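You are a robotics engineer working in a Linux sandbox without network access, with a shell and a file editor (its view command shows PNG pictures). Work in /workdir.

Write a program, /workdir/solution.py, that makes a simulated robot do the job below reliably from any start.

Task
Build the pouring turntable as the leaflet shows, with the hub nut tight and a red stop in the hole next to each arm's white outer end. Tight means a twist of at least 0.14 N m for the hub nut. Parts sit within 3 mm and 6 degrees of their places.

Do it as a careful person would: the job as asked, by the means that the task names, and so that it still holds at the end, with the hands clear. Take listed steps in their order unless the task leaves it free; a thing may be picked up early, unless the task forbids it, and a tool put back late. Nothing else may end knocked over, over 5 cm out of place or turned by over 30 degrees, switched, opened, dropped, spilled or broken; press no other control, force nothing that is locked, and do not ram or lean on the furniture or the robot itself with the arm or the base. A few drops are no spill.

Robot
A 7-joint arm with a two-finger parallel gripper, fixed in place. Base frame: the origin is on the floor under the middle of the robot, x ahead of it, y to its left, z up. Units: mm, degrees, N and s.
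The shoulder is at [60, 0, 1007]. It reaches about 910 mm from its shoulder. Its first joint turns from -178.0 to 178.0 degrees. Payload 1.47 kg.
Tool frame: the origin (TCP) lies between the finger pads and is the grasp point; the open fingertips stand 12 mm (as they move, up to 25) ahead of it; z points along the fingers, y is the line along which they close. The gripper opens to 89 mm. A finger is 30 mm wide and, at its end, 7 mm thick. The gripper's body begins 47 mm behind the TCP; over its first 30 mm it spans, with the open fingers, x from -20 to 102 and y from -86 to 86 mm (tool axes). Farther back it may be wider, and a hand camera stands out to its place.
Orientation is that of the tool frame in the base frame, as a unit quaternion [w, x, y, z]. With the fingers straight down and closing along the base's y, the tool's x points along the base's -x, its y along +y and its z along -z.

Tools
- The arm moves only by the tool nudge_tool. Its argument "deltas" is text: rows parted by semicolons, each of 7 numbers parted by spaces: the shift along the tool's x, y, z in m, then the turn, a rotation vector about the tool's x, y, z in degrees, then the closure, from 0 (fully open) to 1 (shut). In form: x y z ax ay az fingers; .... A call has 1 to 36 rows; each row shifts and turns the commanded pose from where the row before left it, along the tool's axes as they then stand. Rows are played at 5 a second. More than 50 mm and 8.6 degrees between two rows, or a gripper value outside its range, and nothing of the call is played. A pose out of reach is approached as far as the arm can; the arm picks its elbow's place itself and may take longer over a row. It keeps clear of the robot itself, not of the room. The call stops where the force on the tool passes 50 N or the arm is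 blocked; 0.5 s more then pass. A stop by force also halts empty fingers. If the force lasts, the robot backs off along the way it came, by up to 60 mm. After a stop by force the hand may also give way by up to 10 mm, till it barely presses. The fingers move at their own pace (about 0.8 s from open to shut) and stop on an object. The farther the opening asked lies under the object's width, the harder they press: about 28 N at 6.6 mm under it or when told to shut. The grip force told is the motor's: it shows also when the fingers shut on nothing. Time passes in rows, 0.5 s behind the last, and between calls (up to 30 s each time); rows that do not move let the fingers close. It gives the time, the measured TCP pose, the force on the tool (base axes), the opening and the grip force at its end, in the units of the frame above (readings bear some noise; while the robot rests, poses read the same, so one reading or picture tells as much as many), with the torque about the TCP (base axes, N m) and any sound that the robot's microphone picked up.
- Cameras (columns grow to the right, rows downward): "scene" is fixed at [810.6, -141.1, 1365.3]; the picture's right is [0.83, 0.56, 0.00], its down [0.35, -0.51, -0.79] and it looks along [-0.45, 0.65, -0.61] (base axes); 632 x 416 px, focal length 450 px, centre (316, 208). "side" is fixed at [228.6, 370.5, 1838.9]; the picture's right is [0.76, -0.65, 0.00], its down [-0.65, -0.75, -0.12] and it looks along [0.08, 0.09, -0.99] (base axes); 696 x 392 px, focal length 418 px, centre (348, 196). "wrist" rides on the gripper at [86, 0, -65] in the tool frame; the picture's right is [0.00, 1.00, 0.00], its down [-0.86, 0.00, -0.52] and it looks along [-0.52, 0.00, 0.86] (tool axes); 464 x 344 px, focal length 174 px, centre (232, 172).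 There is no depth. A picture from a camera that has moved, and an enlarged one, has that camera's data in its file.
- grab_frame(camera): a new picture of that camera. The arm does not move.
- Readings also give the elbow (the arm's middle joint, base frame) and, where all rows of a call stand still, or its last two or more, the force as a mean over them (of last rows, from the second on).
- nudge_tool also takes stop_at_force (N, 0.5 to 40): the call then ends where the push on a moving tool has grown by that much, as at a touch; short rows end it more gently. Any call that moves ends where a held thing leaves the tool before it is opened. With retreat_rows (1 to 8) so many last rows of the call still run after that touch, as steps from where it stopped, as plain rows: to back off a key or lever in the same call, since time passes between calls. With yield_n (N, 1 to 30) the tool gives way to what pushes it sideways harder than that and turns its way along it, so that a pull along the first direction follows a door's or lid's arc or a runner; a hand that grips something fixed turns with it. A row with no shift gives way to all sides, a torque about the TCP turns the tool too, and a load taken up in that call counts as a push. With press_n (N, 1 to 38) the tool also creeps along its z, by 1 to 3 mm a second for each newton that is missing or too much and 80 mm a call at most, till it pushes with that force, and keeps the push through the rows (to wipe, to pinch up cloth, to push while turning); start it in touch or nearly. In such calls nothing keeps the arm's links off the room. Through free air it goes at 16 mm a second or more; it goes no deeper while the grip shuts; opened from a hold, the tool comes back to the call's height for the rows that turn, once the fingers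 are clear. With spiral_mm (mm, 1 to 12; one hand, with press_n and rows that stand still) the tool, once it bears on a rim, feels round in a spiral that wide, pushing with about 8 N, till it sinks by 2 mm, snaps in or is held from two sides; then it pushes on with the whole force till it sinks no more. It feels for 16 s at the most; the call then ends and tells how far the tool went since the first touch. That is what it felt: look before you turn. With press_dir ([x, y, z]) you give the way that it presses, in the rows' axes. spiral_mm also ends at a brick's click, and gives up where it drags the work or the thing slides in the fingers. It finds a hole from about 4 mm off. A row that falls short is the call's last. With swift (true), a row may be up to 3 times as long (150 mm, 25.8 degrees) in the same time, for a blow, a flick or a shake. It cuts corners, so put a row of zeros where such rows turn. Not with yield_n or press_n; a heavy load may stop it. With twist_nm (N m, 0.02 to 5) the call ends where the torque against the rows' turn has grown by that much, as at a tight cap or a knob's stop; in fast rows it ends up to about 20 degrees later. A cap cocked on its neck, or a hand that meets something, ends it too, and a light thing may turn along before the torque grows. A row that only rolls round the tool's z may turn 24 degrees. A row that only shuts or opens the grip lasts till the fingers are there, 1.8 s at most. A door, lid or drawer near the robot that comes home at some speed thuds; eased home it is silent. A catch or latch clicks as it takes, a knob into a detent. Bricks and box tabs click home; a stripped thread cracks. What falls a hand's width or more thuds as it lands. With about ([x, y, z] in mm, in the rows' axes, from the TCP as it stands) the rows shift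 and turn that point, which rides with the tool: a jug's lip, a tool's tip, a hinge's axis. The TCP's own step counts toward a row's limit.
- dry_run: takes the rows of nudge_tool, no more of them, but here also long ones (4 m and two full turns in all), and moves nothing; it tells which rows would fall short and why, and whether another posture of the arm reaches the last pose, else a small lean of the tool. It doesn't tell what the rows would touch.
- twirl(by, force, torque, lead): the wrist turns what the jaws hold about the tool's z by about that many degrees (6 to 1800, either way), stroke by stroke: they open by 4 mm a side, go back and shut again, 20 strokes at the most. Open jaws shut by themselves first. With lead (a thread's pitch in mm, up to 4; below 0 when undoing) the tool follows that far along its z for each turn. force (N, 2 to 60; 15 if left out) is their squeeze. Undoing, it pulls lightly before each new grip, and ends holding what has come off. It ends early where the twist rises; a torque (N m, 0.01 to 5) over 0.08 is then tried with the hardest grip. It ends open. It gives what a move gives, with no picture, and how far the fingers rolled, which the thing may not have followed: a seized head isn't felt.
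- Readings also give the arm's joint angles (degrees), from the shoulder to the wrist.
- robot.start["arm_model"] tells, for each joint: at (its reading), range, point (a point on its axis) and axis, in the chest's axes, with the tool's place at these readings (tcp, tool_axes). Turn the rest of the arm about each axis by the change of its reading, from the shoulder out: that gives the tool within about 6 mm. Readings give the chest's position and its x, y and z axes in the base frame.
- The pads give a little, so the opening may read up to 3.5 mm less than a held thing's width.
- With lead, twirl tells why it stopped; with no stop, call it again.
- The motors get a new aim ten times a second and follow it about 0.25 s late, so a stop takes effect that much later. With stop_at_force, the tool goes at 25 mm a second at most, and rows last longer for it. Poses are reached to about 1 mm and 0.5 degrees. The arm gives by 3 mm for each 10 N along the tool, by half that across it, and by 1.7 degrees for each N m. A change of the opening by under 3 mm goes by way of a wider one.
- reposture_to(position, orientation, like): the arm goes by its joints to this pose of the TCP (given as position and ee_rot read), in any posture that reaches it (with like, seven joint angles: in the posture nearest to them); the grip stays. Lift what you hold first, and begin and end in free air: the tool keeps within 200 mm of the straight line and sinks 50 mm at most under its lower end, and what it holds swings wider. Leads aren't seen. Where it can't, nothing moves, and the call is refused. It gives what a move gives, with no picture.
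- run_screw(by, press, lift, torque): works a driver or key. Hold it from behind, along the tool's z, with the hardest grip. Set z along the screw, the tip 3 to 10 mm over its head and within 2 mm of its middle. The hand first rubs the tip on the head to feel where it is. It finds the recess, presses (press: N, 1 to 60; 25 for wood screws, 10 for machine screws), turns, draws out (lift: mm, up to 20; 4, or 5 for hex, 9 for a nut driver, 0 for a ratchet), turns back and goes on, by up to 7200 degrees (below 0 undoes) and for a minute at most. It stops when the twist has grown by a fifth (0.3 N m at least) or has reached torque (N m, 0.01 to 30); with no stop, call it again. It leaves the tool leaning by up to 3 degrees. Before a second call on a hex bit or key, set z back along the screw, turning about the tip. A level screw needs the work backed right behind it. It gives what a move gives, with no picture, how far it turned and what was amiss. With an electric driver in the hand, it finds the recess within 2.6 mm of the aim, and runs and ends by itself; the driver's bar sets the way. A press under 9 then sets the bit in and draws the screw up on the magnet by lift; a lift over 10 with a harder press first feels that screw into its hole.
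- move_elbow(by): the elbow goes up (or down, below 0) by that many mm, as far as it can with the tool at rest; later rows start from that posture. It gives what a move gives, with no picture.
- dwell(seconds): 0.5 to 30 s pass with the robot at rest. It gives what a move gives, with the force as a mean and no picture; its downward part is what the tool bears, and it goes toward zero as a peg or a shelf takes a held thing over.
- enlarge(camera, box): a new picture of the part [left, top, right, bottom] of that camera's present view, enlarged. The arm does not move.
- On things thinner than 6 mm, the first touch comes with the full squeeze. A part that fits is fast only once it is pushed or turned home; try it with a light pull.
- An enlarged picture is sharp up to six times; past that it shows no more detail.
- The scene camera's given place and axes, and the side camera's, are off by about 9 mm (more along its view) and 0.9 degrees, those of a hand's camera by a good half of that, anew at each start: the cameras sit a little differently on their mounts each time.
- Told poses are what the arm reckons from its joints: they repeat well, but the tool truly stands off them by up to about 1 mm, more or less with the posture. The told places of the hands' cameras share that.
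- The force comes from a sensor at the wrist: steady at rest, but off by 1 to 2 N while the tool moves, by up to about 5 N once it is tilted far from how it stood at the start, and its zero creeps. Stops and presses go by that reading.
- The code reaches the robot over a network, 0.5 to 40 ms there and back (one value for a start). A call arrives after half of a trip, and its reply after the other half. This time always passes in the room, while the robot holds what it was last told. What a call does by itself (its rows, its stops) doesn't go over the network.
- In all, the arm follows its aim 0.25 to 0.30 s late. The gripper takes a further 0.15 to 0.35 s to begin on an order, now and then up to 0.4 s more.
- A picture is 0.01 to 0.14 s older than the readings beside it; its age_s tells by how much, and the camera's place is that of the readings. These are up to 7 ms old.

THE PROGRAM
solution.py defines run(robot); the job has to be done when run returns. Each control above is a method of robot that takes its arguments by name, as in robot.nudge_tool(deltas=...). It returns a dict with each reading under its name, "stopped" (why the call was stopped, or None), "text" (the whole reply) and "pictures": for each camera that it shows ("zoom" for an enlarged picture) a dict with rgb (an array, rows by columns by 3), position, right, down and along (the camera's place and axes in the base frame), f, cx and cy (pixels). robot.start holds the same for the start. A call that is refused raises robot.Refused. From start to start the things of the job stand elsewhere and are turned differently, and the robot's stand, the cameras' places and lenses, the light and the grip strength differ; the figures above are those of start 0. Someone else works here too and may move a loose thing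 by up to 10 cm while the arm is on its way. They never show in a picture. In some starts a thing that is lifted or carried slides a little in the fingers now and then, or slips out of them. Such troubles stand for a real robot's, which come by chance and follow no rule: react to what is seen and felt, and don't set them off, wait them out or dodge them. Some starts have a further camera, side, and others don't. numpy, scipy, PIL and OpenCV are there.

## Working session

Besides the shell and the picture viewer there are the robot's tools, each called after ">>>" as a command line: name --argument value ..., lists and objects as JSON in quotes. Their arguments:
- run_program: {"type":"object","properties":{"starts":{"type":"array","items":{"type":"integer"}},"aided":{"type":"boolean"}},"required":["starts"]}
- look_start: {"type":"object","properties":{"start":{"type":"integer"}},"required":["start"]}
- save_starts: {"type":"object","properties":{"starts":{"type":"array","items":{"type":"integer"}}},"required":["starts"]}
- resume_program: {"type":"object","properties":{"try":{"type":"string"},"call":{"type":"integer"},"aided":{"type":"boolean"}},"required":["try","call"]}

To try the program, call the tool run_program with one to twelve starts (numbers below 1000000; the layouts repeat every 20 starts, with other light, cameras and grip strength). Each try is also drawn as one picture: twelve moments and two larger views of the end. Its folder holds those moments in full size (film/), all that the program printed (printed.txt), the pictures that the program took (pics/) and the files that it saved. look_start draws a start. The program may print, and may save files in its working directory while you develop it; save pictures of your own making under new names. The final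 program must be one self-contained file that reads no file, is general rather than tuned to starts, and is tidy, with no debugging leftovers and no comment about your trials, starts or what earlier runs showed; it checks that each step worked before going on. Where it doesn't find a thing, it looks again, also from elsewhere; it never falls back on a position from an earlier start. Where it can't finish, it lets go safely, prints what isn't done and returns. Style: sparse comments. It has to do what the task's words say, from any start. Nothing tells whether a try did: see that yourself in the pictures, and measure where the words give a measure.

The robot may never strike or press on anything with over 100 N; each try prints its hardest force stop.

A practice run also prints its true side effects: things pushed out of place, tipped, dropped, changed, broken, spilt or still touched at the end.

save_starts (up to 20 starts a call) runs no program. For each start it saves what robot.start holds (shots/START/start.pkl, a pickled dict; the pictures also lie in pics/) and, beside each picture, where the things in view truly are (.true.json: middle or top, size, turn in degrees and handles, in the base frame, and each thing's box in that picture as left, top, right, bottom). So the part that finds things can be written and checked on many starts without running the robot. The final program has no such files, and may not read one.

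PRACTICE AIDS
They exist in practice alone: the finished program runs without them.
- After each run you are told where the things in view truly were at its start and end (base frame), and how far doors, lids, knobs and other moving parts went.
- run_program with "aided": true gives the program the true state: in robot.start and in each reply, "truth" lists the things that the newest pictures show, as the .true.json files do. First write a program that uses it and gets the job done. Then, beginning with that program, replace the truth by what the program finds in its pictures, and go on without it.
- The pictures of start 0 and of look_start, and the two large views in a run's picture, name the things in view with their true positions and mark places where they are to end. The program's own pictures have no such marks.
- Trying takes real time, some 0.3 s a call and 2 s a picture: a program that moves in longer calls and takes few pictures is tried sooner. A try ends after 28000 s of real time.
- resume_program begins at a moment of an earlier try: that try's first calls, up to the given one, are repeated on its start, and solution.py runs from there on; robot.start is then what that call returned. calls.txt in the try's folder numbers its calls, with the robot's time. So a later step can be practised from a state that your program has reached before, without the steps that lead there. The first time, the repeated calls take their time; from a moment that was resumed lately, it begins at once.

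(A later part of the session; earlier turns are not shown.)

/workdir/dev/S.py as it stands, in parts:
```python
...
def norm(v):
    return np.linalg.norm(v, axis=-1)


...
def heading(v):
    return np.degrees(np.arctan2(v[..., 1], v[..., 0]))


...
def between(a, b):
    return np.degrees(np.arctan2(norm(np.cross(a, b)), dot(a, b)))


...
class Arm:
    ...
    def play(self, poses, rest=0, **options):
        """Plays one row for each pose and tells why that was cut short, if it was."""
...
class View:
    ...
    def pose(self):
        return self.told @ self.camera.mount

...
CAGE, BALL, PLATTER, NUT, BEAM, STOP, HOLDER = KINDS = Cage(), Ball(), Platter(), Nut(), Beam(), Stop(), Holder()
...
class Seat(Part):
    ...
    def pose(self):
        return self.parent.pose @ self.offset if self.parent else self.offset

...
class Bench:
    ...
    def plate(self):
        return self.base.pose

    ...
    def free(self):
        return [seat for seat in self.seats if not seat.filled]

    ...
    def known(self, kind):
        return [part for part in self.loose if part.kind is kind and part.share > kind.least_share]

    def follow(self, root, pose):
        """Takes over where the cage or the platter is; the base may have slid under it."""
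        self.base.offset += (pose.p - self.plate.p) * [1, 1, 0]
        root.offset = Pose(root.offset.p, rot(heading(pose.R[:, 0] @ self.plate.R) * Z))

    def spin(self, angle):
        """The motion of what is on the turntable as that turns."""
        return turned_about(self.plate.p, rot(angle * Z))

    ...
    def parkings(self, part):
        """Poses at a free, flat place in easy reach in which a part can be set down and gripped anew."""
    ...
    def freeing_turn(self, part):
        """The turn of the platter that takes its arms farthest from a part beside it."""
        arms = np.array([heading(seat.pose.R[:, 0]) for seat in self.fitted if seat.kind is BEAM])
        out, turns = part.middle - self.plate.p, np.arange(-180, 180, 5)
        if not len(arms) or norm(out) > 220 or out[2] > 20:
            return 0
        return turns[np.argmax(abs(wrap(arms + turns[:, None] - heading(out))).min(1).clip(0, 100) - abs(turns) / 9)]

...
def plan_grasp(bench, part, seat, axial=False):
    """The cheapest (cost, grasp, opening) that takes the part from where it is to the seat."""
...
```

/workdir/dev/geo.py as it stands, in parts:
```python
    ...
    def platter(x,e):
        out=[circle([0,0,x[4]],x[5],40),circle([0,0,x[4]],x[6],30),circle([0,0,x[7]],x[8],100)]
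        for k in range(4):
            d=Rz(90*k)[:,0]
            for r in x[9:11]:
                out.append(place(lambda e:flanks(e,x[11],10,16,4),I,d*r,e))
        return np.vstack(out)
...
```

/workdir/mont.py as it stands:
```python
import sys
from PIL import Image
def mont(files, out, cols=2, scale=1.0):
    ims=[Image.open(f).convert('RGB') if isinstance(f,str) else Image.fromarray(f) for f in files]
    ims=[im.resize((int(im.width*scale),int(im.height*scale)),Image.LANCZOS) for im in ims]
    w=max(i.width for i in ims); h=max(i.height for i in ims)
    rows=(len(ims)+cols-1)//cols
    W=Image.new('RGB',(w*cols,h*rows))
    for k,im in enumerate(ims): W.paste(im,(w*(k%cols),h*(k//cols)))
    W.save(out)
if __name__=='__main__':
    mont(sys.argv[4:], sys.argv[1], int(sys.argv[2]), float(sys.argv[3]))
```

View /tmp/m.png

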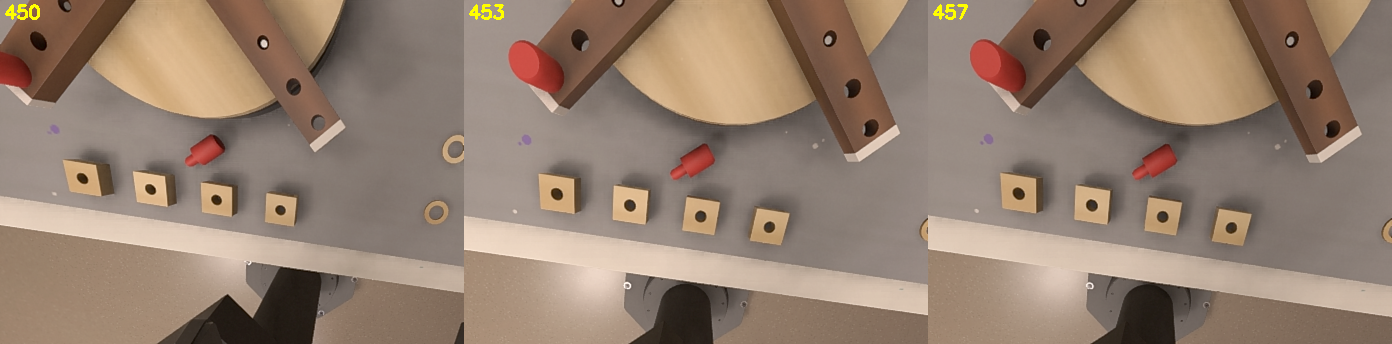

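```bash
cd /workdir/dev; grep -n "stop" ../runs/033_start49/log.txt | sed -n 1,60p | cut -c1-220
```

```text
2: 19   22 survey cage:87(e2) ball:100(e3) ball:93(e2) ball:84(e2) ball:79(e2) ball:77(e2) ball:72(e2) ball:41(e205) plat:97(e2) hub :91(t1 z-11) arm:99(e2) arm:99(e2) arm:98(e3) arm:97(e2) stop:97(e2 t88/90) stop:91(e2)
11: 44   64 inspect ball:87(e2) hub :89(t0 z-11) stop:86(e2) [282.1 235.5 742.5]
43:124  183 inspect ball:59(e2) hub :91(t1 z-11) stop:89(e2) [441.5 267.4 742.5]
61:160  240   hemmed stop 0.05
62:164  250 inspect plat:94(e2) stop:91(e2) [234.7 636.7 742.5]
69:181  278 inspect hub :92(t0 z-11) stop:92(e2) stop:79(e2 t91/90) [333.6 179.1 742.5]
76:194  309   stopped nudge_tool stopped in row 3: it sank and bears again, or is held from two sides; the commanded pose is now the measured one
81:198  530   stopped twirl the twist at the wrist rose to the torque asked for
82:198  530 twirl [388.  415.7 842.8] : 183.0 strokes: 4 stopped: the twist at the wrist rose to the torque asked for
106:253  612 inspect arm:99(e2) arm:97(e2) stop:90(e2) stop:87(e2) [176.7 454.  742.5]
131:299  683 inspect stop:96(e2 t89/90) stop:91(e2) stop:89(e2) [337.5 292.9 742.5]
132:299  683 plan stop 0.19 29 [ 0.   0.  17.5] 0.00 [329.4  -1.9  29.6   3.5]
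133:301  687 pregrasp stop 0.91 [-0.1  0.6 -0.2] [ 0.7  0.6 -0. ] <pic 301>
135:307  697 inhand stop 0.78 [-0.1 -0.  -0.6] [-0.5  0.3  0. ] <pic 307>
140:313  704 inhand stop 0.80 [-0.1 -0.   0. ] [ 0.1  0.  -0. ] <pic 313>
144:324  720 inspect stop:91(e2) [532.  262.1 742.5]
153:337  746 inspect stop:96(e2) stop:89(e2) stop:65(e3 t70/90) [389.5 416.1 742.5]
154:343  754 inspect stop:97(e2 t89/90) stop:90(e2) [247.7 385.9 742.5]
155:343  754 plan stop 0.45 29 [10.   0.  20.5] 0.00 [346.6   1.4  31.2 -33. ]
156:345  758 pregrasp stop 0.89 [ 0.7  0.1 -0.3] [-0.3 -0.8  0.1] <pic 345>
158:351  768 inhand stop 0.72 [ 0.2 -0.  -0.1] [-0.1  0.4  0. ] <pic 351>
163:358  775   sits stop 0.87 [-0.4 -0.7 -1.3] 0.38 <pic 358>
164:363  780 inspect stop:92(e2) [532.9 262.1 742.5]
165:363  780 plan stop 0.15 29 [ 0.   0.  17.5] 0.00 [465.3  -1.4  40.2   5.3]
166:366  784 pregrasp stop 0.97 [-0.2  0.3 -0.2] [0.7 0.4 0. ] <pic 366>
168:373  794 inhand stop 0.80 [ 0.4  0.  -0.7] [ 0.1  0.5 -0. ] <pic 373>
173:380  801   sits stop 0.84 [-0.5 -0.3 -1.1] 0.12 <pic 380>
174:384  806 inspect stop:89(e2) [278.9 515.6 742.5]
175:384  806 plan stop 0.15 29 [ 0.   0.  17.5] 0.00 [483.6   0.9  41.8   1.3]
176:386  809 pregrasp stop 0.92 [ 0.5 -0.1 -0.3] [-0.6 -0.5  0. ] <pic 386>
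178:392  819 inhand stop 0.87 [ 0.1 -0.   0.4] [-0.6 -0.1  0. ] <pic 392>
184:399  825 inhand stop 0.89 [-0.1 -0.   0. ] [0.1 0.  0. ] <pic 399>
188:409  839 inspect stop:90(e2) [220.9 516.8 742.5]
196:415  856   sits stop 0.76 [0.2 0.2 0.1] 1.01 <pic 413>
197:415  856   sits stop 0.74 [-0.2 -0.  -0.2] 0.91 <pic 413>
205:423  878   sits stop 0.78 [0.1 0.2 0.1] 0.88 <pic 421>
206:423  878   sits stop 0.77 [-0.2 -0.1 -0.1] 0.32 <pic 421>
208:428  886 inspect stop:73(e2 t77/90) [389.2 416.2 742.5]
209:433  892 inspect stop:91(e2) [221.4 517.9 742.5]
210:433  892 plan stop 0.15 29 [ 0.   0.  17.5] 0.00 [464.6   1.1  39.5  -3.3]
211:435  895 pregrasp stop 0.93 [ 0.4 -0.2 -0.2] [-0.7 -0.5  0. ] <pic 435>
213:441  904 inhand stop 0.91 [-1.4 -0.   0.2] [-0.1  0.1  0. ] <pic 441>
218:448  910   sits stop 0.79 [-0.7 -0.6 -1.3] 0.04 <pic 448>
219:453  918 inspect stop:94(e2 t90/90) [303.  337.8 742.5]
220:453  918 TROUBLE there is no grasp on the stop
221:457  930 inspect stop:100(e2 t91/90) [303.8 336.4 742.5]
222:457  930 TROUBLE there is no grasp on the stop
223:461  944 inspect stop:95(e2 t89/90) [303.6 336.3 742.5]
224:461  944 TROUBLE there is no grasp on the stop
225:468  955 survey stop:97(e2 t88/90)
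226:472  960 inspect stop:90(e2 t89/90) [297.9 325.8 742.5]
236:517 1003 inspect stop:100(e2 t90/90) [303.8 336.3 742.5]
237:517 1003 TROUBLE there is no grasp on the stop
238:524 1015 survey stop:98(e2 t88/90)
239:528 1019 inspect stop:89(e2 t89/90) [298.  325.7 742.5]
249:575 1065 inspect stop:96(e2 t90/90) [304.  336.3 742.5]
250:575 1065 TROUBLE there is no grasp on the stop
251:582 1076 survey stop:97(e2 t88/90)
252:586 1080 inspect stop:91(e2 t89/90) [298.2 326.  742.5]
262:632 1125 inspect stop:100(e2 t92/90) [303.5 336.2 742.5]
```

```bash
cd /workdir/dev; cat > t38.py <<'E'
import off,S,numpy as np,pickle
from S import *
job,fr=off.play('033_start49',453)
b=job.bench
for p in b.loose: print(p.kind.name,p.middle,p.share,between(p.pose.axis,Z), heading(p.pose.axis))
print('plate',b.plate.p,'gap',b.wanted_gap,[heading(s.pose.R[:,0]) for s in b.fitted if s.kind is BEAM])
part=b.known(STOP)[0]
print('dist',norm((part.middle-b.plate.p)[:2]),heading(part.middle-b.plate.p), 'free', b.freeing_turn(part))
seat=b.free[0]
print(plan_grasp(b,part,seat.goal)[::2])
print([plan_grasp(b,part,p)[0] for p in b.parkings(part)])
for a in (-40,-30,-20,-10,10,20,30,40):
    keep=b.platter.offset
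    b.follow(b.platter,b.spin(a)@b.platter.pose)
    print(a,plan_grasp(b,part,seat.goal)[0],min(plan_grasp(b,part,p)[0] for p in b.parkings(part)[::4]))
    b.platter.offset=keep
E
python t38.py; grep -n "hemmed\|plan stop" ../runs/029_start89/log.txt ../runs/027_start69/log.txt | cut -c1-170; cat p1_arm.py | sed -n 1,200p
```

```text
holder [320.4 263.5 749.5] 0.9576154441221776 0.02757715148822968 103.64195178282615
stop [303.9 336.2 750.5] 0.9733333333333334 89.95014584098385 -6.646890782768164
holder [281.8 302.5 749.5] 0.9083333333333333 0.03169200808890744 102.80941371038715
holder [203.9 380.3 749.5] 0.9 0.03493016717436315 -2.6477208285493723
holder [242.8 341.4 749.5] 0.8641816947253197 0.06738435702285872 16.379292714782036
plate [389.7 416.7 762.5] gap 1.0 [np.float64(-89.8268104623473), np.float64(0.17318953765271303), np.float64(90.1731895376527), np.float64(-179.8268104623473)]
dist 117.67532704245481 -136.81473209569458 free 0
(inf, None)
[inf, inf, inf, inf, inf, inf, inf, inf, inf, inf, inf, inf, inf, inf, inf, inf]
-40 inf inf
-30 inf 4.462046504778792
-20 inf 4.462046504778792
-10 inf 4.462046504778792
10 inf inf
20 inf inf
30 inf inf
40 inf inf
../runs/029_start89/log.txt:61:162  245   hemmed stop 0.03
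../runs/029_start89/log.txt:69:180  274   hemmed stop 3.83
../runs/029_start89/log.txt:71:185  284 plan stop 2.25 20 [ 5.  -0.  23.5] 90.00 [378.2  -7.   41.7  69.4]
../runs/029_start89/log.txt:81:210  334   hemmed stop 0.03
../runs/029_start89/log.txt:166:381  790 plan stop 0.15 29 [ 0.   0.  17.5] 0.00 [484.6   1.3  42.5   1. ]
../runs/029_start89/log.txt:175:399  816 plan stop 0.20 29 [ 0.   0.  17.5] 0.00 [327.3  -1.7  29.5   3.5]
../runs/029_start89/log.txt:184:419  845 plan stop 0.44 29 [10.  -0.  20.5] 0.00 [345.6   1.6  31.3 -33. ]
../runs/029_start89/log.txt:193:438  871 plan stop 2.97 29 [-10.    0.   23.5] 40.00 [ 527.7   53.2   75.9 -141.7]
../runs/027_start69/log.txt:61:161  246   hemmed stop 4.66
../runs/027_start69/log.txt:63:166  254 plan stop 2.23 20 [ 5.  -0.  23.5] 90.00 [377.8  -7.2  41.6  69.3]
../runs/027_start69/log.txt:69:181  286   hemmed stop 0.05
../runs/027_start69/log.txt:160:373  772 plan stop 0.21 29 [ 0.   0.  17.5] 0.00 [329.   -1.6  29.8   3.1]
../runs/027_start69/log.txt:169:395  804 plan stop 0.48 29 [10.  -0.  20.5] 0.00 [340.9   0.9  29.7 -32.6]
../runs/027_start69/log.txt:178:414  831 plan stop 0.15 29 [ 0.   0.  17.5] 0.00 [483.3   0.6  42.    1.4]
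../runs/027_start69/log.txt:187:432  856 plan stop 2.93 29 [-10.    0.   23.5] 40.00 [ 522.2   51.3   73.  -140.6]
# ---------------------------------------------------------------- the arm

SHOULDER = np.array([60.0, 0.0, 1007.0])
UPPER_ARM, FOREARM, FOREARM_BEND, WRIST_SIDE, WRIST_BACK = 297.7, 351.2, 12.75, 76.0, 247.0
STRETCH = 641.0
MAX_OPENING = 89.0
SHORT = "out of reach"
CAMERA = Pose([86.3, 0.0, -64.8], np.array([[0, -0.856, -0.517], [1, 0, 0], [0, -0.517, 0.856]]))


def bearing(p):
    return heading(p - SHOULDER)


def tool_turn(yaw, tilt=0.0):
    """Fingers down with the camera towards yaw, then tilted to point that way."""
    return rot(yaw * Z) @ rot(-tilt * Y) @ np.diag([1.0, -1.0, -1.0])


def fingertip(opening):
    return np.sqrt(55 ** 2 - (opening / 2 - 9) ** 2) - 30.0


def hand_boxes(opening):
    """The hand as boxes (low corner, high corner) in the tool frame, with y mirrored."""
    w, tip = opening / 2, fingertip(opening)
    return np.array([
        [[-15.5, w, tip - 11], [15.5, w + 7, tip]],
        [[-15.5, w, tip - 38], [15.5, w + 13, tip - 11]],
        [[-19, max(0, w - 10), -47], [19, w + 18, tip - 38]],
        [[-8, w, -47], [8, w + 32, tip - 44]],
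        [[-8, w, -80], [8, w + 52, tip - 58]],
        [[-30, 0, -100], [30, 54, -47]],
        [[-58, 0, -125], [-30, 20, -82]],
        [[73, 0, -104], [113, 22, -67]],
        [[-40, 0, -290], [75, 54, -100]]])


def corners(low, high):
    """The corners of a box of the hand and of its mirror image."""
    return np.array(list(product(*zip([low[0], -high[1], low[2]], high))))


def posture(tool):
    """Shoulder-to-wrist distance and the last three joint angles, with the elbow up."""
    z, back = tool.axis, tool.p - WRIST_BACK * tool.axis - SHOULDER
    fore = unit(back)
    for _ in range(5):
        side = unit(fore - dot(fore, z)[..., None] * z)
        wrist = back - WRIST_SIDE * side
        reach, out = norm(wrist), unit(wrist * [1, 1, 0])
        bend = np.arccos(np.clip((FOREARM ** 2 + reach ** 2 - UPPER_ARM ** 2) / (2 * FOREARM * reach), -1, 1))
        pitch = (np.arcsin(wrist[..., 2] / reach) - bend - np.radians(FOREARM_BEND))[..., None]
        fore = np.cos(pitch) * out + np.sin(pitch) * Z
    under = np.sin(pitch) * out - np.cos(pitch) * Z
    roll = np.degrees(np.arctan2(dot(z, np.cross(fore, under)), dot(z, under)))
    return reach, roll, between(fore, z), -heading((side[..., None] * tool.R).sum(-2))


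def strain(tool):
    """0 for an easy pose, 1 and more for one that the arm should not be asked for."""
    reach, roll, bend, twist = posture(tool)
    return np.max([0 * reach, (reach - STRETCH + 20) / 20, (abs(roll) - 60) / 45, (30 - bend) / 15,
                   (bend - 120) / 35, (abs(twist) - 120) / 50], 0)


def pulled_in(tool):
    for _ in range(4):
        excess = posture(tool)[0] - STRETCH
        if excess > 0:
            tool = tool + -(excess + 0.5) * level(bearing(tool.p))
    return tool


def raised(tool, height):
    return tool + max(0, height - tool.p[2]) * Z


def line(start, goal, step=45.0):
    turn = rotvec(start.R.T @ goal.R)
    n = int(max(norm(goal.p - start.p) / step, norm(turn) / 8)) + 1
    return [Pose(start.p + (goal.p - start.p) * t, start.R @ rot(turn * t)) for t in np.arange(1, n + 1) / n]


class Arm:
    """Moves the tool; every move is reckoned from the measured pose."""

    def __init__(self, robot):
        self.robot, self.closure = robot, 0.0
        self.read(robot.start)

    def read(self, reply):
        w, x, y, z = reply["ee_rot"]
        self.tool = Pose(reply["position"], Rotation.from_quat([x, y, z, w]).as_matrix())
        self.force = np.array(reply["contact_force"], float)
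        self.opening, self.joints = reply["opening"], np.array(reply["joint angles"], float)
        return reply

    def play(self, poses, rest=0, **options):
        """Plays one row for each pose and tells why that was cut short, if it was."""
        poses = [self.tool, *poses]
        poses += poses[-1:] * rest
        steps = [a.inv @ b for a, b in zip(poses, poses[1:])]
        rows = [" ".join("%.6f" % v for v in (*step.p / 1000, *rotvec(step.R), self.closure)) for step in steps]
        for k in range(0, len(rows), 36):
            reply = self.read(self.robot.nudge_tool(deltas=";".join(rows[k:k + 36]), **options))
            if reply["stopped"] or SHORT in reply["text"]:
                return reply["stopped"] or SHORT
        return None

    def move(self, goal, step=45.0, rest=1, **options):
        return self.play(line(self.tool, goal, step), rest, **options)

    def sweep(self, goal, bend, step):
        """Rows along a bent line to goal that turn the hand the way its last joint allows."""
        def parts(pose):
            yaw = heading((swing(pose.axis, -Z) @ pose.R)[:, 0])
            return rotvec(tool_turn(yaw).T @ pose.R), wrap(yaw - bearing(pose.p))

        start = self.tool
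        (lean0, yaw0), (lean1, yaw1) = parts(start), parts(goal)
        yaw0 = wrap(yaw0 + self.joints[6]) - self.joints[6]
        twist = posture(goal)[3]
        yaw1 = wrap(yaw1 + twist) - twist

        def pose_at(t):
            p = start.p + (goal.p - start.p) * t
            return Pose(p, tool_turn(bearing(p) + yaw0 + (yaw1 - yaw0) * t) @ rot(lean0 + (lean1 - lean0) * t))

        turn = np.hypot(bearing(goal.p) - bearing(start.p) + yaw1 - yaw0, norm(lean1 - lean0))
        n = int(max(norm(goal.p - start.p) / step, turn / 7)) + 1
        way = [start, *(pulled_in(bend(pose_at(t))) for t in np.linspace(0, 1, n + 1)), goal]
        return [pose for a, b in zip(way, way[1:]) if not alike(a, b, 0.01, 0.01) for pose in line(a, b, step + 9)]

    def motion(self, joints):
        """How the tool is moved by taking the joints from their first readings to these."""
        model, motion = self.robot.start["arm_model"], Pose(0 * Z)
        points = np.add(model["point"], self.robot.start["chest position"])
        for point, axis, turn in zip(points, np.array(model["axis"]), joints - model["at"]):
            motion = motion @ turned_about(point, rot(turn * axis))
        return motion

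    def unwind(self):
        """Rises, and leads the joints back to an easy posture."""
        self.move(pulled_in(raised(self.tool, SHOULDER[2] - 40)))
        easy = np.array([bearing(self.tool.p), -15, 0, 120, 0, 45, 0])
        for _ in range(12):
            turns = easy - self.joints
            turns[4:] *= abs(turns[1:4:2]).max() < 40
            if abs(turns[4:]).max() < 15 and abs(turns).max() < 40:
                break
            turns = turns.clip(-45, 45)
            first = self.motion(self.joints).inv @ self.tool
            way = [self.motion(self.joints + turns * t) @ first for t in np.linspace(0, 1, 10)]
            self.play([pose for a, b in zip(way, way[1:]) for pose in line(a, b)], rest=1)
            self.read(self.robot.move_elbow(by=200))
            note("UNWIND", self.joints, self.tool.p)

    def keep_posture(self):
        """Brings the elbow back up and the wrist back round; astray, they cost the arm its reach."""
        if abs(self.joints[2]) > 15:
            self.read(self.robot.move_elbow(by=200))
        if abs(self.joints[[0, 2, 4]]).max() > 125 or self.joints[5] < 0:
            self.unwind()

    def travel(self, goal, bend, step):
        """Goes to goal on the way that bend makes of the straight one."""
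        for _ in range(3):
            self.keep_posture()
            stopped = self.play(self.sweep(goal, bend, step), rest=2)
            if not stopped and not alike(self.tool, goal, 2.5, 1.2):
                stopped = self.move(goal, rest=2)
            if stopped != SHORT:
                break
        return stopped

    def set_opening(self, opening):
        self.closure = float(np.clip(1 - opening / MAX_OPENING, 0, 1))

    def grip(self, opening):
        self.set_opening(opening)
        self.play([], rest=2)

Traceback (most recent call last):
  File "/workdir/dev/off.py", line 19, in play
    try: job.build()
         ~~~~~~~~~^^
  File "/workdir/dev/S.py", line 1903, in build
    raise trouble or Trouble("there is no progress")
  File "/workdir/dev/S.py", line 1906, in build
    self.recover()
    ~~~~~~~~~~~~^^
  File "/workdir/dev/S.py", line 1830, in recover
    self.park()
    ~~~~~~~~~^^
  File "/workdir/dev/S.py", line 1590, in park
    self.go(tool + 25 * Z)
    ~~~~~~~^^^^^^^^^^^^^^^
  File "/workdir/dev/S.py", line 1996, in _goo
    return _go(s,tool)
  File "/workdir/dev/S.py", line 1388, in go
    stopped = self.arm.travel(tool, self.low_way(tool), 26)
  File "/workdir/dev/S.py", line 276, in travel
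    stopped = self.play(self.sweep(goal, bend, step), rest=2)
  File "/workdir/dev/S.py", line 212, in play
    reply = self.read(self.robot.nudge_tool(deltas=";".join(rows[k:k + 36]), **options))
                      ~~~~~~~~~~~~~~~~~~~~~^^^^^^^^^^^^^^^^^^^^^^^^^^^^^^^^^^^^^^^^^^^^
  File "/workdir/dev/S.py", line 1972, in call
    if n!=name: raise RuntimeError('replay differs at %d: %s / %s'%(len(s.calls)+1,n,name))
                ^^^^^^^^^^^^^^^^^^^^^^^^^^^^^^^^^^^^^^^^^^^^^^^^^^^^^^^^^^^^^^^^^^^^^^^^^^^
RuntimeError: replay differs at 396: enlarge / nudge_tool
```

```bash
cd /workdir/dev; cat ../runs/030_start100/printed.txt | head; wc -l ../runs/030_start100/calls.txt; cat showc.py; tail -n 45 ../runs/030_start100/calls.txt | cut -c1-150; cat p2_view.py p3_fit.py
```

```text
Not done: there is no progress. Still to be fitted: stop.
924 ../runs/030_start100/calls.txt
"""Montage of a clean run's pictures by call number. showc.py RUN cols scale n.. (a-b for ranges)"""
import sys,glob,numpy as np,cv2
from PIL import Image
def pics(run):
    files=sorted((f for f in glob.glob('/workdir/runs/%s/pics/*.png'%run) if '/000_' not in f),key=lambda f:int(f.split('/')[-1].split('_')[0]))
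    ns=[int(l.split()[0]) for l in open('/workdir/runs/%s/calls.txt'%run) if l.split()[-1] in('enlarge','grab_frame')]
    assert len(ns)==len(files),(len(ns),len(files))
    return dict(zip(ns,files))
if __name__=='__main__':
    P=pics(sys.argv[1]); w=int(sys.argv[2]); s=float(sys.argv[3]); ims=[]; N=[]
    for a in sys.argv[4:]:
        lo,hi=(map(int,a.split('-')) if '-' in a else (int(a),int(a))); N+=[k for k in P if lo<=k<=hi]
    for n in N:
        im=np.array(Image.open(P[n]).convert('RGB')); im=(255*(im/255)**0.75).astype(np.uint8)
        im=cv2.resize(im,(int(464*s),int(344*s)),interpolation=cv2.INTER_AREA); cv2.putText(im,str(n),(3,14),0,0.5,(255,255,0),2); ims.append(im)
    while len(ims)%w: ims.append(0*ims[0])
    Image.fromarray(np.vstack([np.hstack(ims[i:i+w]) for i in range(0,len(ims),w)])).save('/tmp/m.png'); print(len(N))
880 1589.8 s enlarge
881 1592.6 s nudge_tool
882 1592.6 s enlarge
883 1594.2 s nudge_tool
884 1594.2 s enlarge
885 1599.8 s nudge_tool
886 1599.8 s enlarge
887 1600.8 s nudge_tool
888 1603.3 s nudge_tool
889 1604.8 s nudge_tool
890 1606.2 s nudge_tool
891 1612.0 s nudge_tool
892 1612.0 s enlarge
893 1612.1 s enlarge
894 1613.9 s nudge_tool
895 1613.9 s enlarge
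896 1614.0 s enlarge
897 1615.8 s nudge_tool
898 1617.5 s nudge_tool
899 1618.7 s nudge_tool
900 1620.7 s nudge_tool
901 1620.7 s enlarge
902 1621.9 s move_elbow
903 1627.7 s nudge_tool
904 1627.7 s enlarge
905 1633.9 s nudge_tool
906 1634.0 s enlarge
907 1637.2 s move_elbow
908 1642.8 s nudge_tool
909 1647.2 s nudge_tool
910 1648.1 s nudge_tool
911 1650.3 s nudge_tool
912 1650.3 s enlarge
913 1656.5 s nudge_tool
914 1656.6 s enlarge
915 1659.8 s move_elbow
916 1663.6 s nudge_tool
917 1663.6 s enlarge
918 1665.2 s nudge_tool
919 1665.2 s enlarge
920 1668.0 s nudge_tool
921 1668.1 s enlarge
922 1669.6 s nudge_tool
923 1669.7 s enlarge
924 1671.9 s nudge_tool
# ---------------------------------------------------------------- pictures

class Camera:
    """The wrist camera, with what has been learnt of its mount and colour cast."""

    def __init__(self, robot, arm):
        self.robot, self.arm = robot, arm
        self.mount, self.gain = Pose([0, 0, 0]), np.ones(3, np.float32)
        first = robot.start["pictures"]["wrist"]
        self.f, self.size = first["f"], np.array(first["rgb"].shape[1::-1], float)

    def take(self, target=None, radius=0.0):
        """A picture; with a target, enlarged to so many mm round it."""
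        if target is None:
            return View(self, self.robot.grab_frame(camera="wrist")["pictures"]["wrist"])
        q = (self.arm.tool @ CAMERA @ self.mount).inv(target)
        q[2] = max(q[2], 1.0)
        half = self.size / 2 * np.clip(2 * self.f * radius * norm(q) / q[2] ** 2 / self.size[1], 1 / 6, 1)
        mid = np.clip(self.size / 2 + self.f * q[:2] / q[2], half, self.size - half)
        box = [int(round(v)) for v in (*(mid - half), *(mid + half))]
        return View(self, self.robot.enlarge(camera="wrist", box=box)["pictures"]["zoom"])


class View:
    def __init__(self, camera, picture):
        self.camera, self.opening, self.reading = camera, camera.arm.opening, camera.arm.tool
        self.rgb = picture["rgb"].astype(np.float32)
        u, _, vt = np.linalg.svd(np.column_stack([picture[k] for k in ("right", "down", "along")]))
        self.told = Pose(picture["position"], u @ vt)
        self.tool = self.told @ CAMERA.inv
        self.f, self.centre = picture["f"], np.array([picture["cx"], picture["cy"]]) - 0.5

    @property
    def pose(self):
        return self.told @ self.camera.mount

    def pixels(self, points):
        q = self.pose.inv(points)
        return self.centre + self.f * q[..., :2] / np.maximum(q[..., 2:], 1.0)

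    def at_height(self, points, z):
        """Where the lines of sight through points meet the height z."""
        eye = self.pose.p
        return eye + (points - eye) * (z - eye[2]) / (points[..., 2:] - eye[2])

    def margin(self, uv):
        return np.minimum(uv, np.array(self.rgb.shape[1::-1]) - 1 - uv).min(-1)

    def sample(self, uv):
        uv = uv.astype(np.float32)
        return cv2.remap(self.rgb, uv[..., 0], uv[..., 1], cv2.INTER_LINEAR,
                         borderMode=cv2.BORDER_REPLICATE) * self.camera.gain

    def command(self, tool):
        """What to ask of the arm so that the tool, as this picture reckons it, comes to a pose."""
        return Pose(self.reading.p + tool.p - self.tool.p, tool.R @ self.tool.R.T @ self.reading.R)

    def shows(self, points, front=()):
        """Which points lie in the picture, and neither behind a finger nor behind a part in front."""
        eye, ends, uv = self.tool.inv(self.pose.p), self.tool.inv(points), self.pixels(points)
        seen = self.margin(uv) > 3
        for part in front:
            hull = cv2.convexHull(self.pixels(part.body).astype(np.float32))[:, 0]
            side = unit(np.roll(hull, -1, 0) - hull)
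            seen &= ((uv[:, None] - hull) * side[:, ::-1] * [1, -1]).sum(2).max(1) > 4
        boxes = hand_boxes(self.opening)[:6]
        boxes[:5, 0, 1] = self.opening / 2
        for side in ([1, 1, 1], [1, -1, 1]):
            for low, high in boxes:
                t = (np.array([low - [1, 0.3, 1], high + 1])[:, None] - eye * side) / ((ends - eye) * side + 1e-9)
                seen &= t.min(0).max(1) > np.minimum(t.max(0).min(1), 1)
        return seen


def grid(frame, low, high, cell):
    """Points in the xy plane of a frame; x grows along the rows."""
    y, x = np.mgrid[low[1]:high[1]:cell, low[0]:high[0]:cell]
    return frame(np.stack([x, y, 0 * x], -1))


def colours_at(views, points):
    """Colours on a grid, blended from pictures that were taken from one place, and where they are known."""
    colours, weights = 0, 1e-6
    for view in views:
        uv = view.pixels(points)
        weight = view.margin(uv).clip(0, 30)[..., None] * view.f ** 3 / 1e6
        colours, weights = colours + weight * view.sample(uv), weights + weight
    return (colours / weights).astype(np.float32), weights[..., 0] > 0.01


def hue_mask(colours, hue, spread, pale, deep):
    h, s, v = np.moveaxis(cv2.cvtColor(colours, cv2.COLOR_RGB2HSV), -1, 0)
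    return (np.clip(2 - abs(wrap(h - hue)) / spread * 1.3, 0, 1) * np.clip(np.minimum(s - pale, deep - s) / 0.08, 0, 1)
            * (v > 18)).astype(np.float32)


def ring_mean(image, inner, outer, cell):
    n = int(outer / cell)
    r = np.hypot(*np.mgrid[-n:n + 1, -n:n + 1]) * cell
    kernel = ((r >= inner) & (r <= outer)).astype(np.float32)
    return cv2.filter2D(image, -1, kernel / kernel.sum())


def peaks(score, least, apart, most):
    score, found = score.astype(np.float32), []
    while score.max() > least and len(found) < most:
        found.append(np.unravel_index(score.argmax(), score.shape))
        cv2.circle(score, (int(found[-1][1]), int(found[-1][0])), int(apart), -9, -1)
    return found


# ---------------------------------------------------------------- outlines and their fit
# An outline is rows of (point, tangent, tone). The tone is the colour step that is expected from
# the tangent's right to its left; zeros take any edge.

BLUR = 0.3  # pixels by which a whole outline may seem too wide
ANY, BRIGHT = np.zeros(3), unit(np.ones(3))
RED, YELLOW = unit(np.array([2.0, -1, -1])), unit(np.array([1.0, 0.3, -1.3]))


def circle(centre, radius, n, tone=ANY):
    a = np.arange(n) * 2 * np.pi / n
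    out = np.column_stack([np.cos(a), np.sin(a), 0 * a])
    return np.hstack([centre + radius * out, np.cross(Z, out), np.tile(tone, (n, 1))])


def segment(a, b, n, tone=ANY):
    a, b = np.array(a, float), np.array(b, float)
    t = (np.arange(n)[:, None] + 0.5) / n
    return np.hstack([a + t * (b - a), np.tile([*unit(b - a), *tone], (n, 1))])


def moved(outline, pose):
    return np.hstack([pose(outline[:, :3]), outline[:, 3:6] @ pose.R.T, outline[:, 6:]])


def silhouette(profile, eye, tone):
    """The outer contour of a turned body; profile is (radius, z) from bottom to top."""
    radii, heights = np.array(profile, float).T
    corners = np.array([(0, heights[0]), *profile, (0, heights[-1])], float)
    normals = unit(np.diff(corners, axis=0)[:, ::-1] * [1, -1])
    rows = []
    for k, (r, z) in enumerate(profile):
        ring = circle(z * Z, r, int(min(12 + 4 * r, 120)), tone)
        out, sight = np.cross(ring[:, 3:6], Z), eye - ring[:, :3]
        below, above = (((n[0] * out + n[1] * Z) * sight).sum(1) > 0 for n in normals[k:k + 2])
        ring[below, 3:6] *= -1
        rows.append(ring[below != above])
        nr, nz = normals[k + 1]
        cos = (r - nz * (eye[2] - z) / nr) / (np.hypot(*eye[:2]) + 1e-6) if nr > 0.1 else 2
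        if abs(cos) < 1:
            for sign in (1, -1):
                out = level(heading(eye) + sign * np.degrees(np.arccos(cos)))
                a, b = (c[0] * out + c[1] * Z for c in corners[k + 1:k + 3][::sign])
                rows.append(segment(a, b, int(norm(np.cross(b - a, unit(eye - a))) / 1.2) + 1, tone))
    rows = np.vstack(rows)
    if len(profile) < 3:
        return rows
    ray = rows[:, None, :3] + np.arange(-36, 37, 1.5)[:, None] * unit(eye - rows[:, :3])[:, None]
    body = np.interp(ray[..., 2], heights + 1e-3 * np.arange(len(radii)), radii, left=0, right=0)
    return rows[(np.hypot(ray[..., 0], ray[..., 1]) > body - 0.2).all(1)]


def box_edges(low, high, eye, tone):
    """The edges of a box that face the eye; tone is that of its outer contour."""
    ends, rows = np.array([low, high], float), []
    for k in range(3):
        i, j = (k + 1) % 3, (k + 2) % 3
        for m, n in np.ndindex(2, 2):
            a, b = ends.copy()
            a[i], a[j] = b[i], b[j] = ends[m, i], ends[n, j]
            faces = [(eye[i] - a[i]) * (m - 0.5) > 0, (eye[j] - a[j]) * (n - 0.5) > 0]
            if np.cross(b - a, ends.mean(0) - a) @ (eye - a) < 0:
                a, b = b, a
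            if any(faces):
                rows.append(segment(a, b, int(norm(b - a) / 3), ANY if all(faces) else tone))
    return np.vstack(rows)


def edge_steps(view, outline, span):
    """The strength of the edge across each outline point, at offsets of up to span pixels."""
    uv = view.pixels(outline[:, :3])
    along = unit(view.pixels(outline[:, :3] + 0.1 * outline[:, 3:6]) - uv)
    across = along[:, ::-1] * [1, -1]
    offsets = np.arange(-round(span) - 2, round(span) + 2.1, 0.5)
    strip = uv[:, None] + offsets[:, None] * across[:, None]
    colours = sum(view.sample(strip + k * along[:, None]) for k in (-1.5, 0, 1.5)) / 3
    step = 2 * gaussian_filter1d(colours, 1.5, axis=1, order=1)
    tone = outline[:, None, 6:]
    return uv, across, offsets, np.where(tone.any(2), (step * tone).sum(2), np.linalg.norm(step, axis=2))


def edge_score(kind, pose, view):
    outline = moved(kind.outline(pose.inv(view.pose.p))[::2], pose)
    return (edge_steps(view, outline, 2)[3].max(1).clip(0, 8) * view.shows(outline[:, :3])).sum()


def best_turn(kind, pose, views, turns):
    """The pose, turned about its axis so that its outline lies on the strongest edges."""
    poses = (pose @ Pose(0 * Z, rot(turn * Z)) for turn in turns)
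    return max(poses, key=lambda pose: sum(edge_score(kind, pose, view) for view in views))


def find_edges(view, outline, span):
    """For each outline point the nearby edge: its pixel, its normal and a weight."""
    uv, across, offsets, step = edge_steps(view, outline, span)
    peak = (step >= np.roll(step, 1, 1)) & (step >= np.roll(step, -1, 1)) & (abs(offsets) <= span)
    k = np.argmax(peak * np.sqrt(step.clip(0)) * np.exp(-0.5 * (offsets / span) ** 2), 1).clip(1, len(offsets) - 2)
    a, b, c = (step[np.arange(len(k)), k + d] for d in (-1, 0, 1))
    offset = offsets[k] + (0.25 * (a - c) / np.minimum(a - 2 * b + c, -1e-6)).clip(-0.5, 0.5)
    weight = peak[np.arange(len(k)), k] * np.clip((b - 1.2) / 3, 0, 1)
    return uv + offset[:, None] * across, across, weight


def solve(misfit, x, weight, scale, slack):
    """Robust least squares with a Gaussian prior; edge errors count as partly shared."""
    r, stiffness = misfit(x), 1 / np.square(slack)
    J = np.column_stack([(misfit(x + d) - r) / 0.01 for d in 0.01 * np.eye(len(x))])
    step = np.zeros(len(x))
    for _ in range(5):
        w = weight / (1 + ((r + J @ step) / scale) ** 2)
        w *= 300 / max(w.sum(), 30) / max(1.0, scale)
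        step = -np.linalg.solve((J.T * w) @ J + np.diag(stiffness), (J.T * w) @ r + stiffness * x)
    return x + step


def fit(kind, guess, views, slack, axes=np.eye(3), spans=(4, 2.5, 1.5, 0.8, 0.5), front=()):
    """The pose near guess that matches the pictures, and the share of the outline that does.

    slack is how far the guess may be off, along and then about the axes; parts in front hide it."""
    pivot = guess(kind.middle)

    def pose_at(x):
        R = rot(axes @ x[3:6]) @ guess.R
        return Pose(pivot + axes @ x[:3] - R @ kind.middle, R)

    x, share = np.zeros(7), 0.0
    for span in spans:
        pose, found = pose_at(x), []
        for view in views:
            outline = kind.outline(pose.inv(view.pose.p))
            outline = outline[view.shows(pose(outline[:, :3]), front)]
            pixels = max(2.0, span * view.f / max(norm(view.pose.p - pivot), 50))
            if len(outline) > 8:
                found.append((view, outline[:, :3], *find_edges(view, moved(outline, pose), pixels)))
        if not found:
            return guess, 0.0

        def misfit(x):
            at = pose_at(x)
            return np.concatenate([((v.pixels(at(p)) - uv) * n).sum(1) for v, p, uv, n, _ in found]) + x[6]

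        weight = np.concatenate([f[-1] for f in found])
        x = solve(misfit, x, weight, pixels / 4, (*slack, BLUR))
        share = float((weight * (abs(misfit(x)) < max(0.7, pixels / 2.5))).sum() / max(len(weight), 40))
    return pose_at(x), share
```

```bash
cd /workdir/dev; grep -h "tips" ../runs/033_start*/log.txt | wc -l; grep "tips" ../runs/033_start*/log.txt | sed 's/..\/runs\/033_start//; s/\/log.txt//' | awk '{print $1,$4,$5,$7}' | tr '\n' ';'
```

```text
60
100:460 0.97 14.08 460>;100:513 0.87 0.52 513>;100:536 0.84 0.71 536>;100:558 0.98 16.05 558>;100:609 0.96 0.28 609>;100:680 0.84 0.25 680>;48:320 0.74 29.62 320>;48:327 0.68 6.23 327>;48:387 0.85 25.24 387>;48:435 0.73 18.98 435>;48:442 0.76 37.35 442>;48:449 0.71 6.72 449>;48:456 0.68 6.22 456>;48:463 0.80 13.07 463>;48:513 0.70 32.41 513>;48:520 0.80 11.07 520>;48:527 0.70 23.51 527>;48:534 0.73 28.86 534>;48:541 0.64 27.15 541>;48:548 0.71 29.69 548>;48:589 0.70 7.68 589>;48:596 0.71 7.13 596>;48:603 0.72 29.47 603>;48:610 0.72 7.14 610>;48:664 0.73 37.71 664>;48:671 0.72 24.08 671>;48:678 0.70 7.82 678>;48:685 0.68 8.63 685>;48:701 0.96 15.99 701>;48:748 0.64 15.43 748>;48:802 0.75 12.70 802>;49:355 0.93 0.48 355>;49:377 0.98 0.46 377>;49:396 0.97 16.71 396>;49:445 0.95 0.36 445>;51:405 0.92 0.86 405>;51:476 0.92 0.28 476>;51:496 0.96 0.24 496>;51:544 0.94 22.63 544>;51:643 0.98 0.13 643>;53:337 0.82 0.40 337>;53:356 0.91 0.48 356>;53:424 0.94 0.35 424>;53:684 0.95 0.39 684>;97:415 0.98 15.28 415>;97:422 0.97 0.62 422>;97:442 0.95 15.61 442>;97:590 0.96 0.18 590>;97:609 0.96 0.35 609>;97:628 0.99 0.17 628>;98:328 0.93 0.40 328>;98:399 0.95 14.21 399>;98:448 0.98 0.44 448>;98:467 0.96 17.40 467>;98:517 0.91 0.59 517>;98:536 1.00 0.07 536>;99:318 0.77 0.59 318>;99:337 0.95 0.20 337>;99:456 0.96 0.45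 456>;99:475 0.99 0.15 475>;
```

```bash
cd /workdir/dev; awk '$1>=305 && $1<=470' ../runs/033_start48/log.txt | grep -v "sits" | cut -c1-150
```

```text
307  652 inspect stop:87(e2) stop:85(e2) [354.2 555.6 742.7]
307  652 plan stop 0.57 29 [-5.  -0.  20.5] 20.00 [583.6 -19.1  64.9 122.4]
309  658 pregrasp stop 0.92 [ 0.2 -0.2 -0.2] [-0.6 -0.5  0.1] <pic 309>
312  663 gripped 16.10 [-0.4 -0.1 -0.6]
316  670 inhand stop 0.55 [-0.9 -0.  -0.4] [0.2 0.4 0.1] <pic 316>
317  670   parent arm 0.81 [-0.4  0.2  0.1] 0.36 <pic 317>
319  674 lower [ 0.  -0.  -0.6] [-0.6 -0.4 -0.6]
320  674   tips 0.74 29.62 <pic 320>
320  674 MISS
323  676 inhand stop 0.57 [-0.1 -0.   0.1] [-0.  0. -0.] <pic 323>
324  676   parent arm 0.81 [-0.3  0.3  0.1] 0.62 <pic 324>
326  680 lower [ 0.3 -0.2 -0.4] [-0.7 -0.1 -0.5]
327  680   tips 0.68 6.23 <pic 327>
327  680 MISS
330  683 inhand stop 0.58 [-0.1  0.   0.1] [-0.   0.1 -0. ] <pic 330>
331  683   parent arm 0.78 [-0.4 -0.1  0.2] 0.10 <pic 331>
331  683 OFFAIM [ 5.  -2.2  0. ]
333  687 lower [-0.3  0.6  3.9] [-0.7  0.2  0.6]
333  687 MISS
336  690 inhand stop 0.55 [ 0.  0. -0.] [ 0.  -0.1  0. ] <pic 336>
337  690 TROUBLE an arm has tipped
337  690 PARK [276.7 558.8 785.6] 19.52 0.00
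340  697   down [-0.3  0.1 -1. ] [-0.6 -0.2  0. ]
348  707 inspect stop:86(e2) stop:84(e2) [276.7 558.8 742.7]
351  711 AGAIN 0.36 [-0.4 -0.6 -0. ] <pic 351>
356  725 track platter 0.60 [-0.2 -0.9 -0.5] 0.34 yaw_err -0.5 <pic 353>
358  737 SETTLE [0.2 0.9 1.1]
365  749 track platter 0.72 [-0.2 -0.2 -0.5] 0.10 yaw_err -0.4 <pic 362>
365  749 audit xxxxxxxxxxxxxx....
369  756 inspect stop:95(e1 t126/0) stop:53(e5 t163/0) [494.8 522.9 742.7]
374  762 inspect stop:85(e2) stop:82(e2) [275.9 560.3 742.7]
374  762 plan stop 0.47 29 [-10.  -0.  19.] 20.00 [485.2 -29.9  32.7  81.2]
377  767 pregrasp stop 1.00 [ 0.4 -0.1 -0.2] [-0.6 -0.6  0.1] <pic 377>
380  772 gripped 15.70 [-0.3 -0.3 -0.5]
383  776 inhand stop 0.61 [-0.2 -0.  -0.2] [0.  0.3 0. ] <pic 383>
384  776   parent arm 0.83 [-0.2 -0.2  0.2] 0.27 <pic 384>
384  776 OFFAIM [-2.  -3.6  0. ]
386  780 lower [ 0.1 -0.1 -0.4] [-0.5  0.  -0.3]
387  780   tips 0.85 25.24 <pic 387>
387  780 MISS
390  783 inhand stop 0.60 [ 0.2 -0.  -0.2] [ 0.  -0.1  0. ] <pic 390>
391  783 TROUBLE an arm has tipped
391  783 PARK [274.8 562.7 785.7] 19.74 0.00
395  792   down [ 0.2 -0.1 -1. ] [-0.6  0.  -0.4]
402  801 inspect stop:85(e2) stop:83(e2) [274.8 562.7 742.7]
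404  804 AGAIN 0.37 [ 0.   0.1 -0. ] <pic 404>
408  818 track platter 0.56 [ 0.   0.1 -0.3] -0.47 yaw_err 0.1 <pic 406>
410  830 SETTLE [0.6 0.7 1.2]
415  840 track platter 0.69 [-0.3 -0.  -0.4] -0.08 yaw_err 0.1 <pic 413>
415  840 audit xxxxxxxxxxxxxx....
419  847 inspect stop:94(e9 t56/0) [494.5 523.  742.7]
423  854 inspect stop:89(e2) stop:84(e2) stop:77(e1) [366.8 376.8 742.7]
423  854 plan stop 0.79 29 [-5.   0.  20.5] 20.00 [ 416.2   34.1   39.6 -118.7]
425  860 pregrasp stop 0.86 [ 0.4 -0.2 -0.2] [-0.9 -0.7  0. ] <pic 425>
428  866 gripped 16.10 [-0.6  0.1 -0.8]
431  871 inhand stop 0.60 [-1.  -0.  -0.2] [0.  0.6 0. ] <pic 431>
432  871   parent arm 0.83 [ 0.1 -0.   0.1] 0.84 <pic 432>
434  874 lower [-0.5  0.2 -1.2] [-0.6  0.  -0.5]
435  874   tips 0.73 18.98 <pic 435>
435  874 MISS
438  878 inhand stop 0.63 [-0.3  0.   0.2] [-0. -0. -0.] <pic 438>
439  878   parent arm 0.79 [-0.2  0.3  0. ] 1.02 <pic 439>
441  881 lower [-0.2  0.3  0.7] [-0.5  0.  -0.6]
442  881   tips 0.76 37.35 <pic 442>
442  881 MISS
445  884 inhand stop 0.62 [-0.1  0.   0.1] [0. 0. 0.] <pic 445>
446  884   parent arm 0.78 [-0.2  0.6  0. ] 1.29 <pic 446>
448  887 lower [ 0.3 -0.  -0.1] [-0.8  0.  -0.7]
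449  887   tips 0.71 6.72 <pic 449>
449  887 MISS
452  890 inhand stop 0.62 [-0.1  0.   0. ] [ 0. -0.  0.] <pic 452>
453  890   parent arm 0.83 [-1.   1.2 -0. ] 2.12 <pic 453>
455  894 lower [0.1 0.4 0.1] [-0.9 -0.1 -0.4]
456  894   tips 0.68 6.22 <pic 456>
456  894 MISS
459  897 inhand stop 0.62 [-0.1 -0.   0.1] [-0.  0. -0.] <pic 459>
460  897   parent arm 0.85 [0.1 1.7 0.1] 1.00 <pic 460>
460  897 OFFAIM [ 3.4 -4.2  0. ]
462  900 lower [1.  0.  2.7] [-0.3  0.6  2.4]
463  900   tips 0.80 13.07 <pic 463>
463  900 MISS
466  903 inhand stop 0.62 [ 0.1 -0.  -0.1] [ 0.  -0.1  0. ] <pic 466>
467  903 TROUBLE an arm has tipped
467  903 PARK [225.4 608.7 785.9] 19.49 0.00
```

```bash
cd /workdir/dev; python showc.py 030_start100 4 0.75 905-924 885-900
```

```text
12
```

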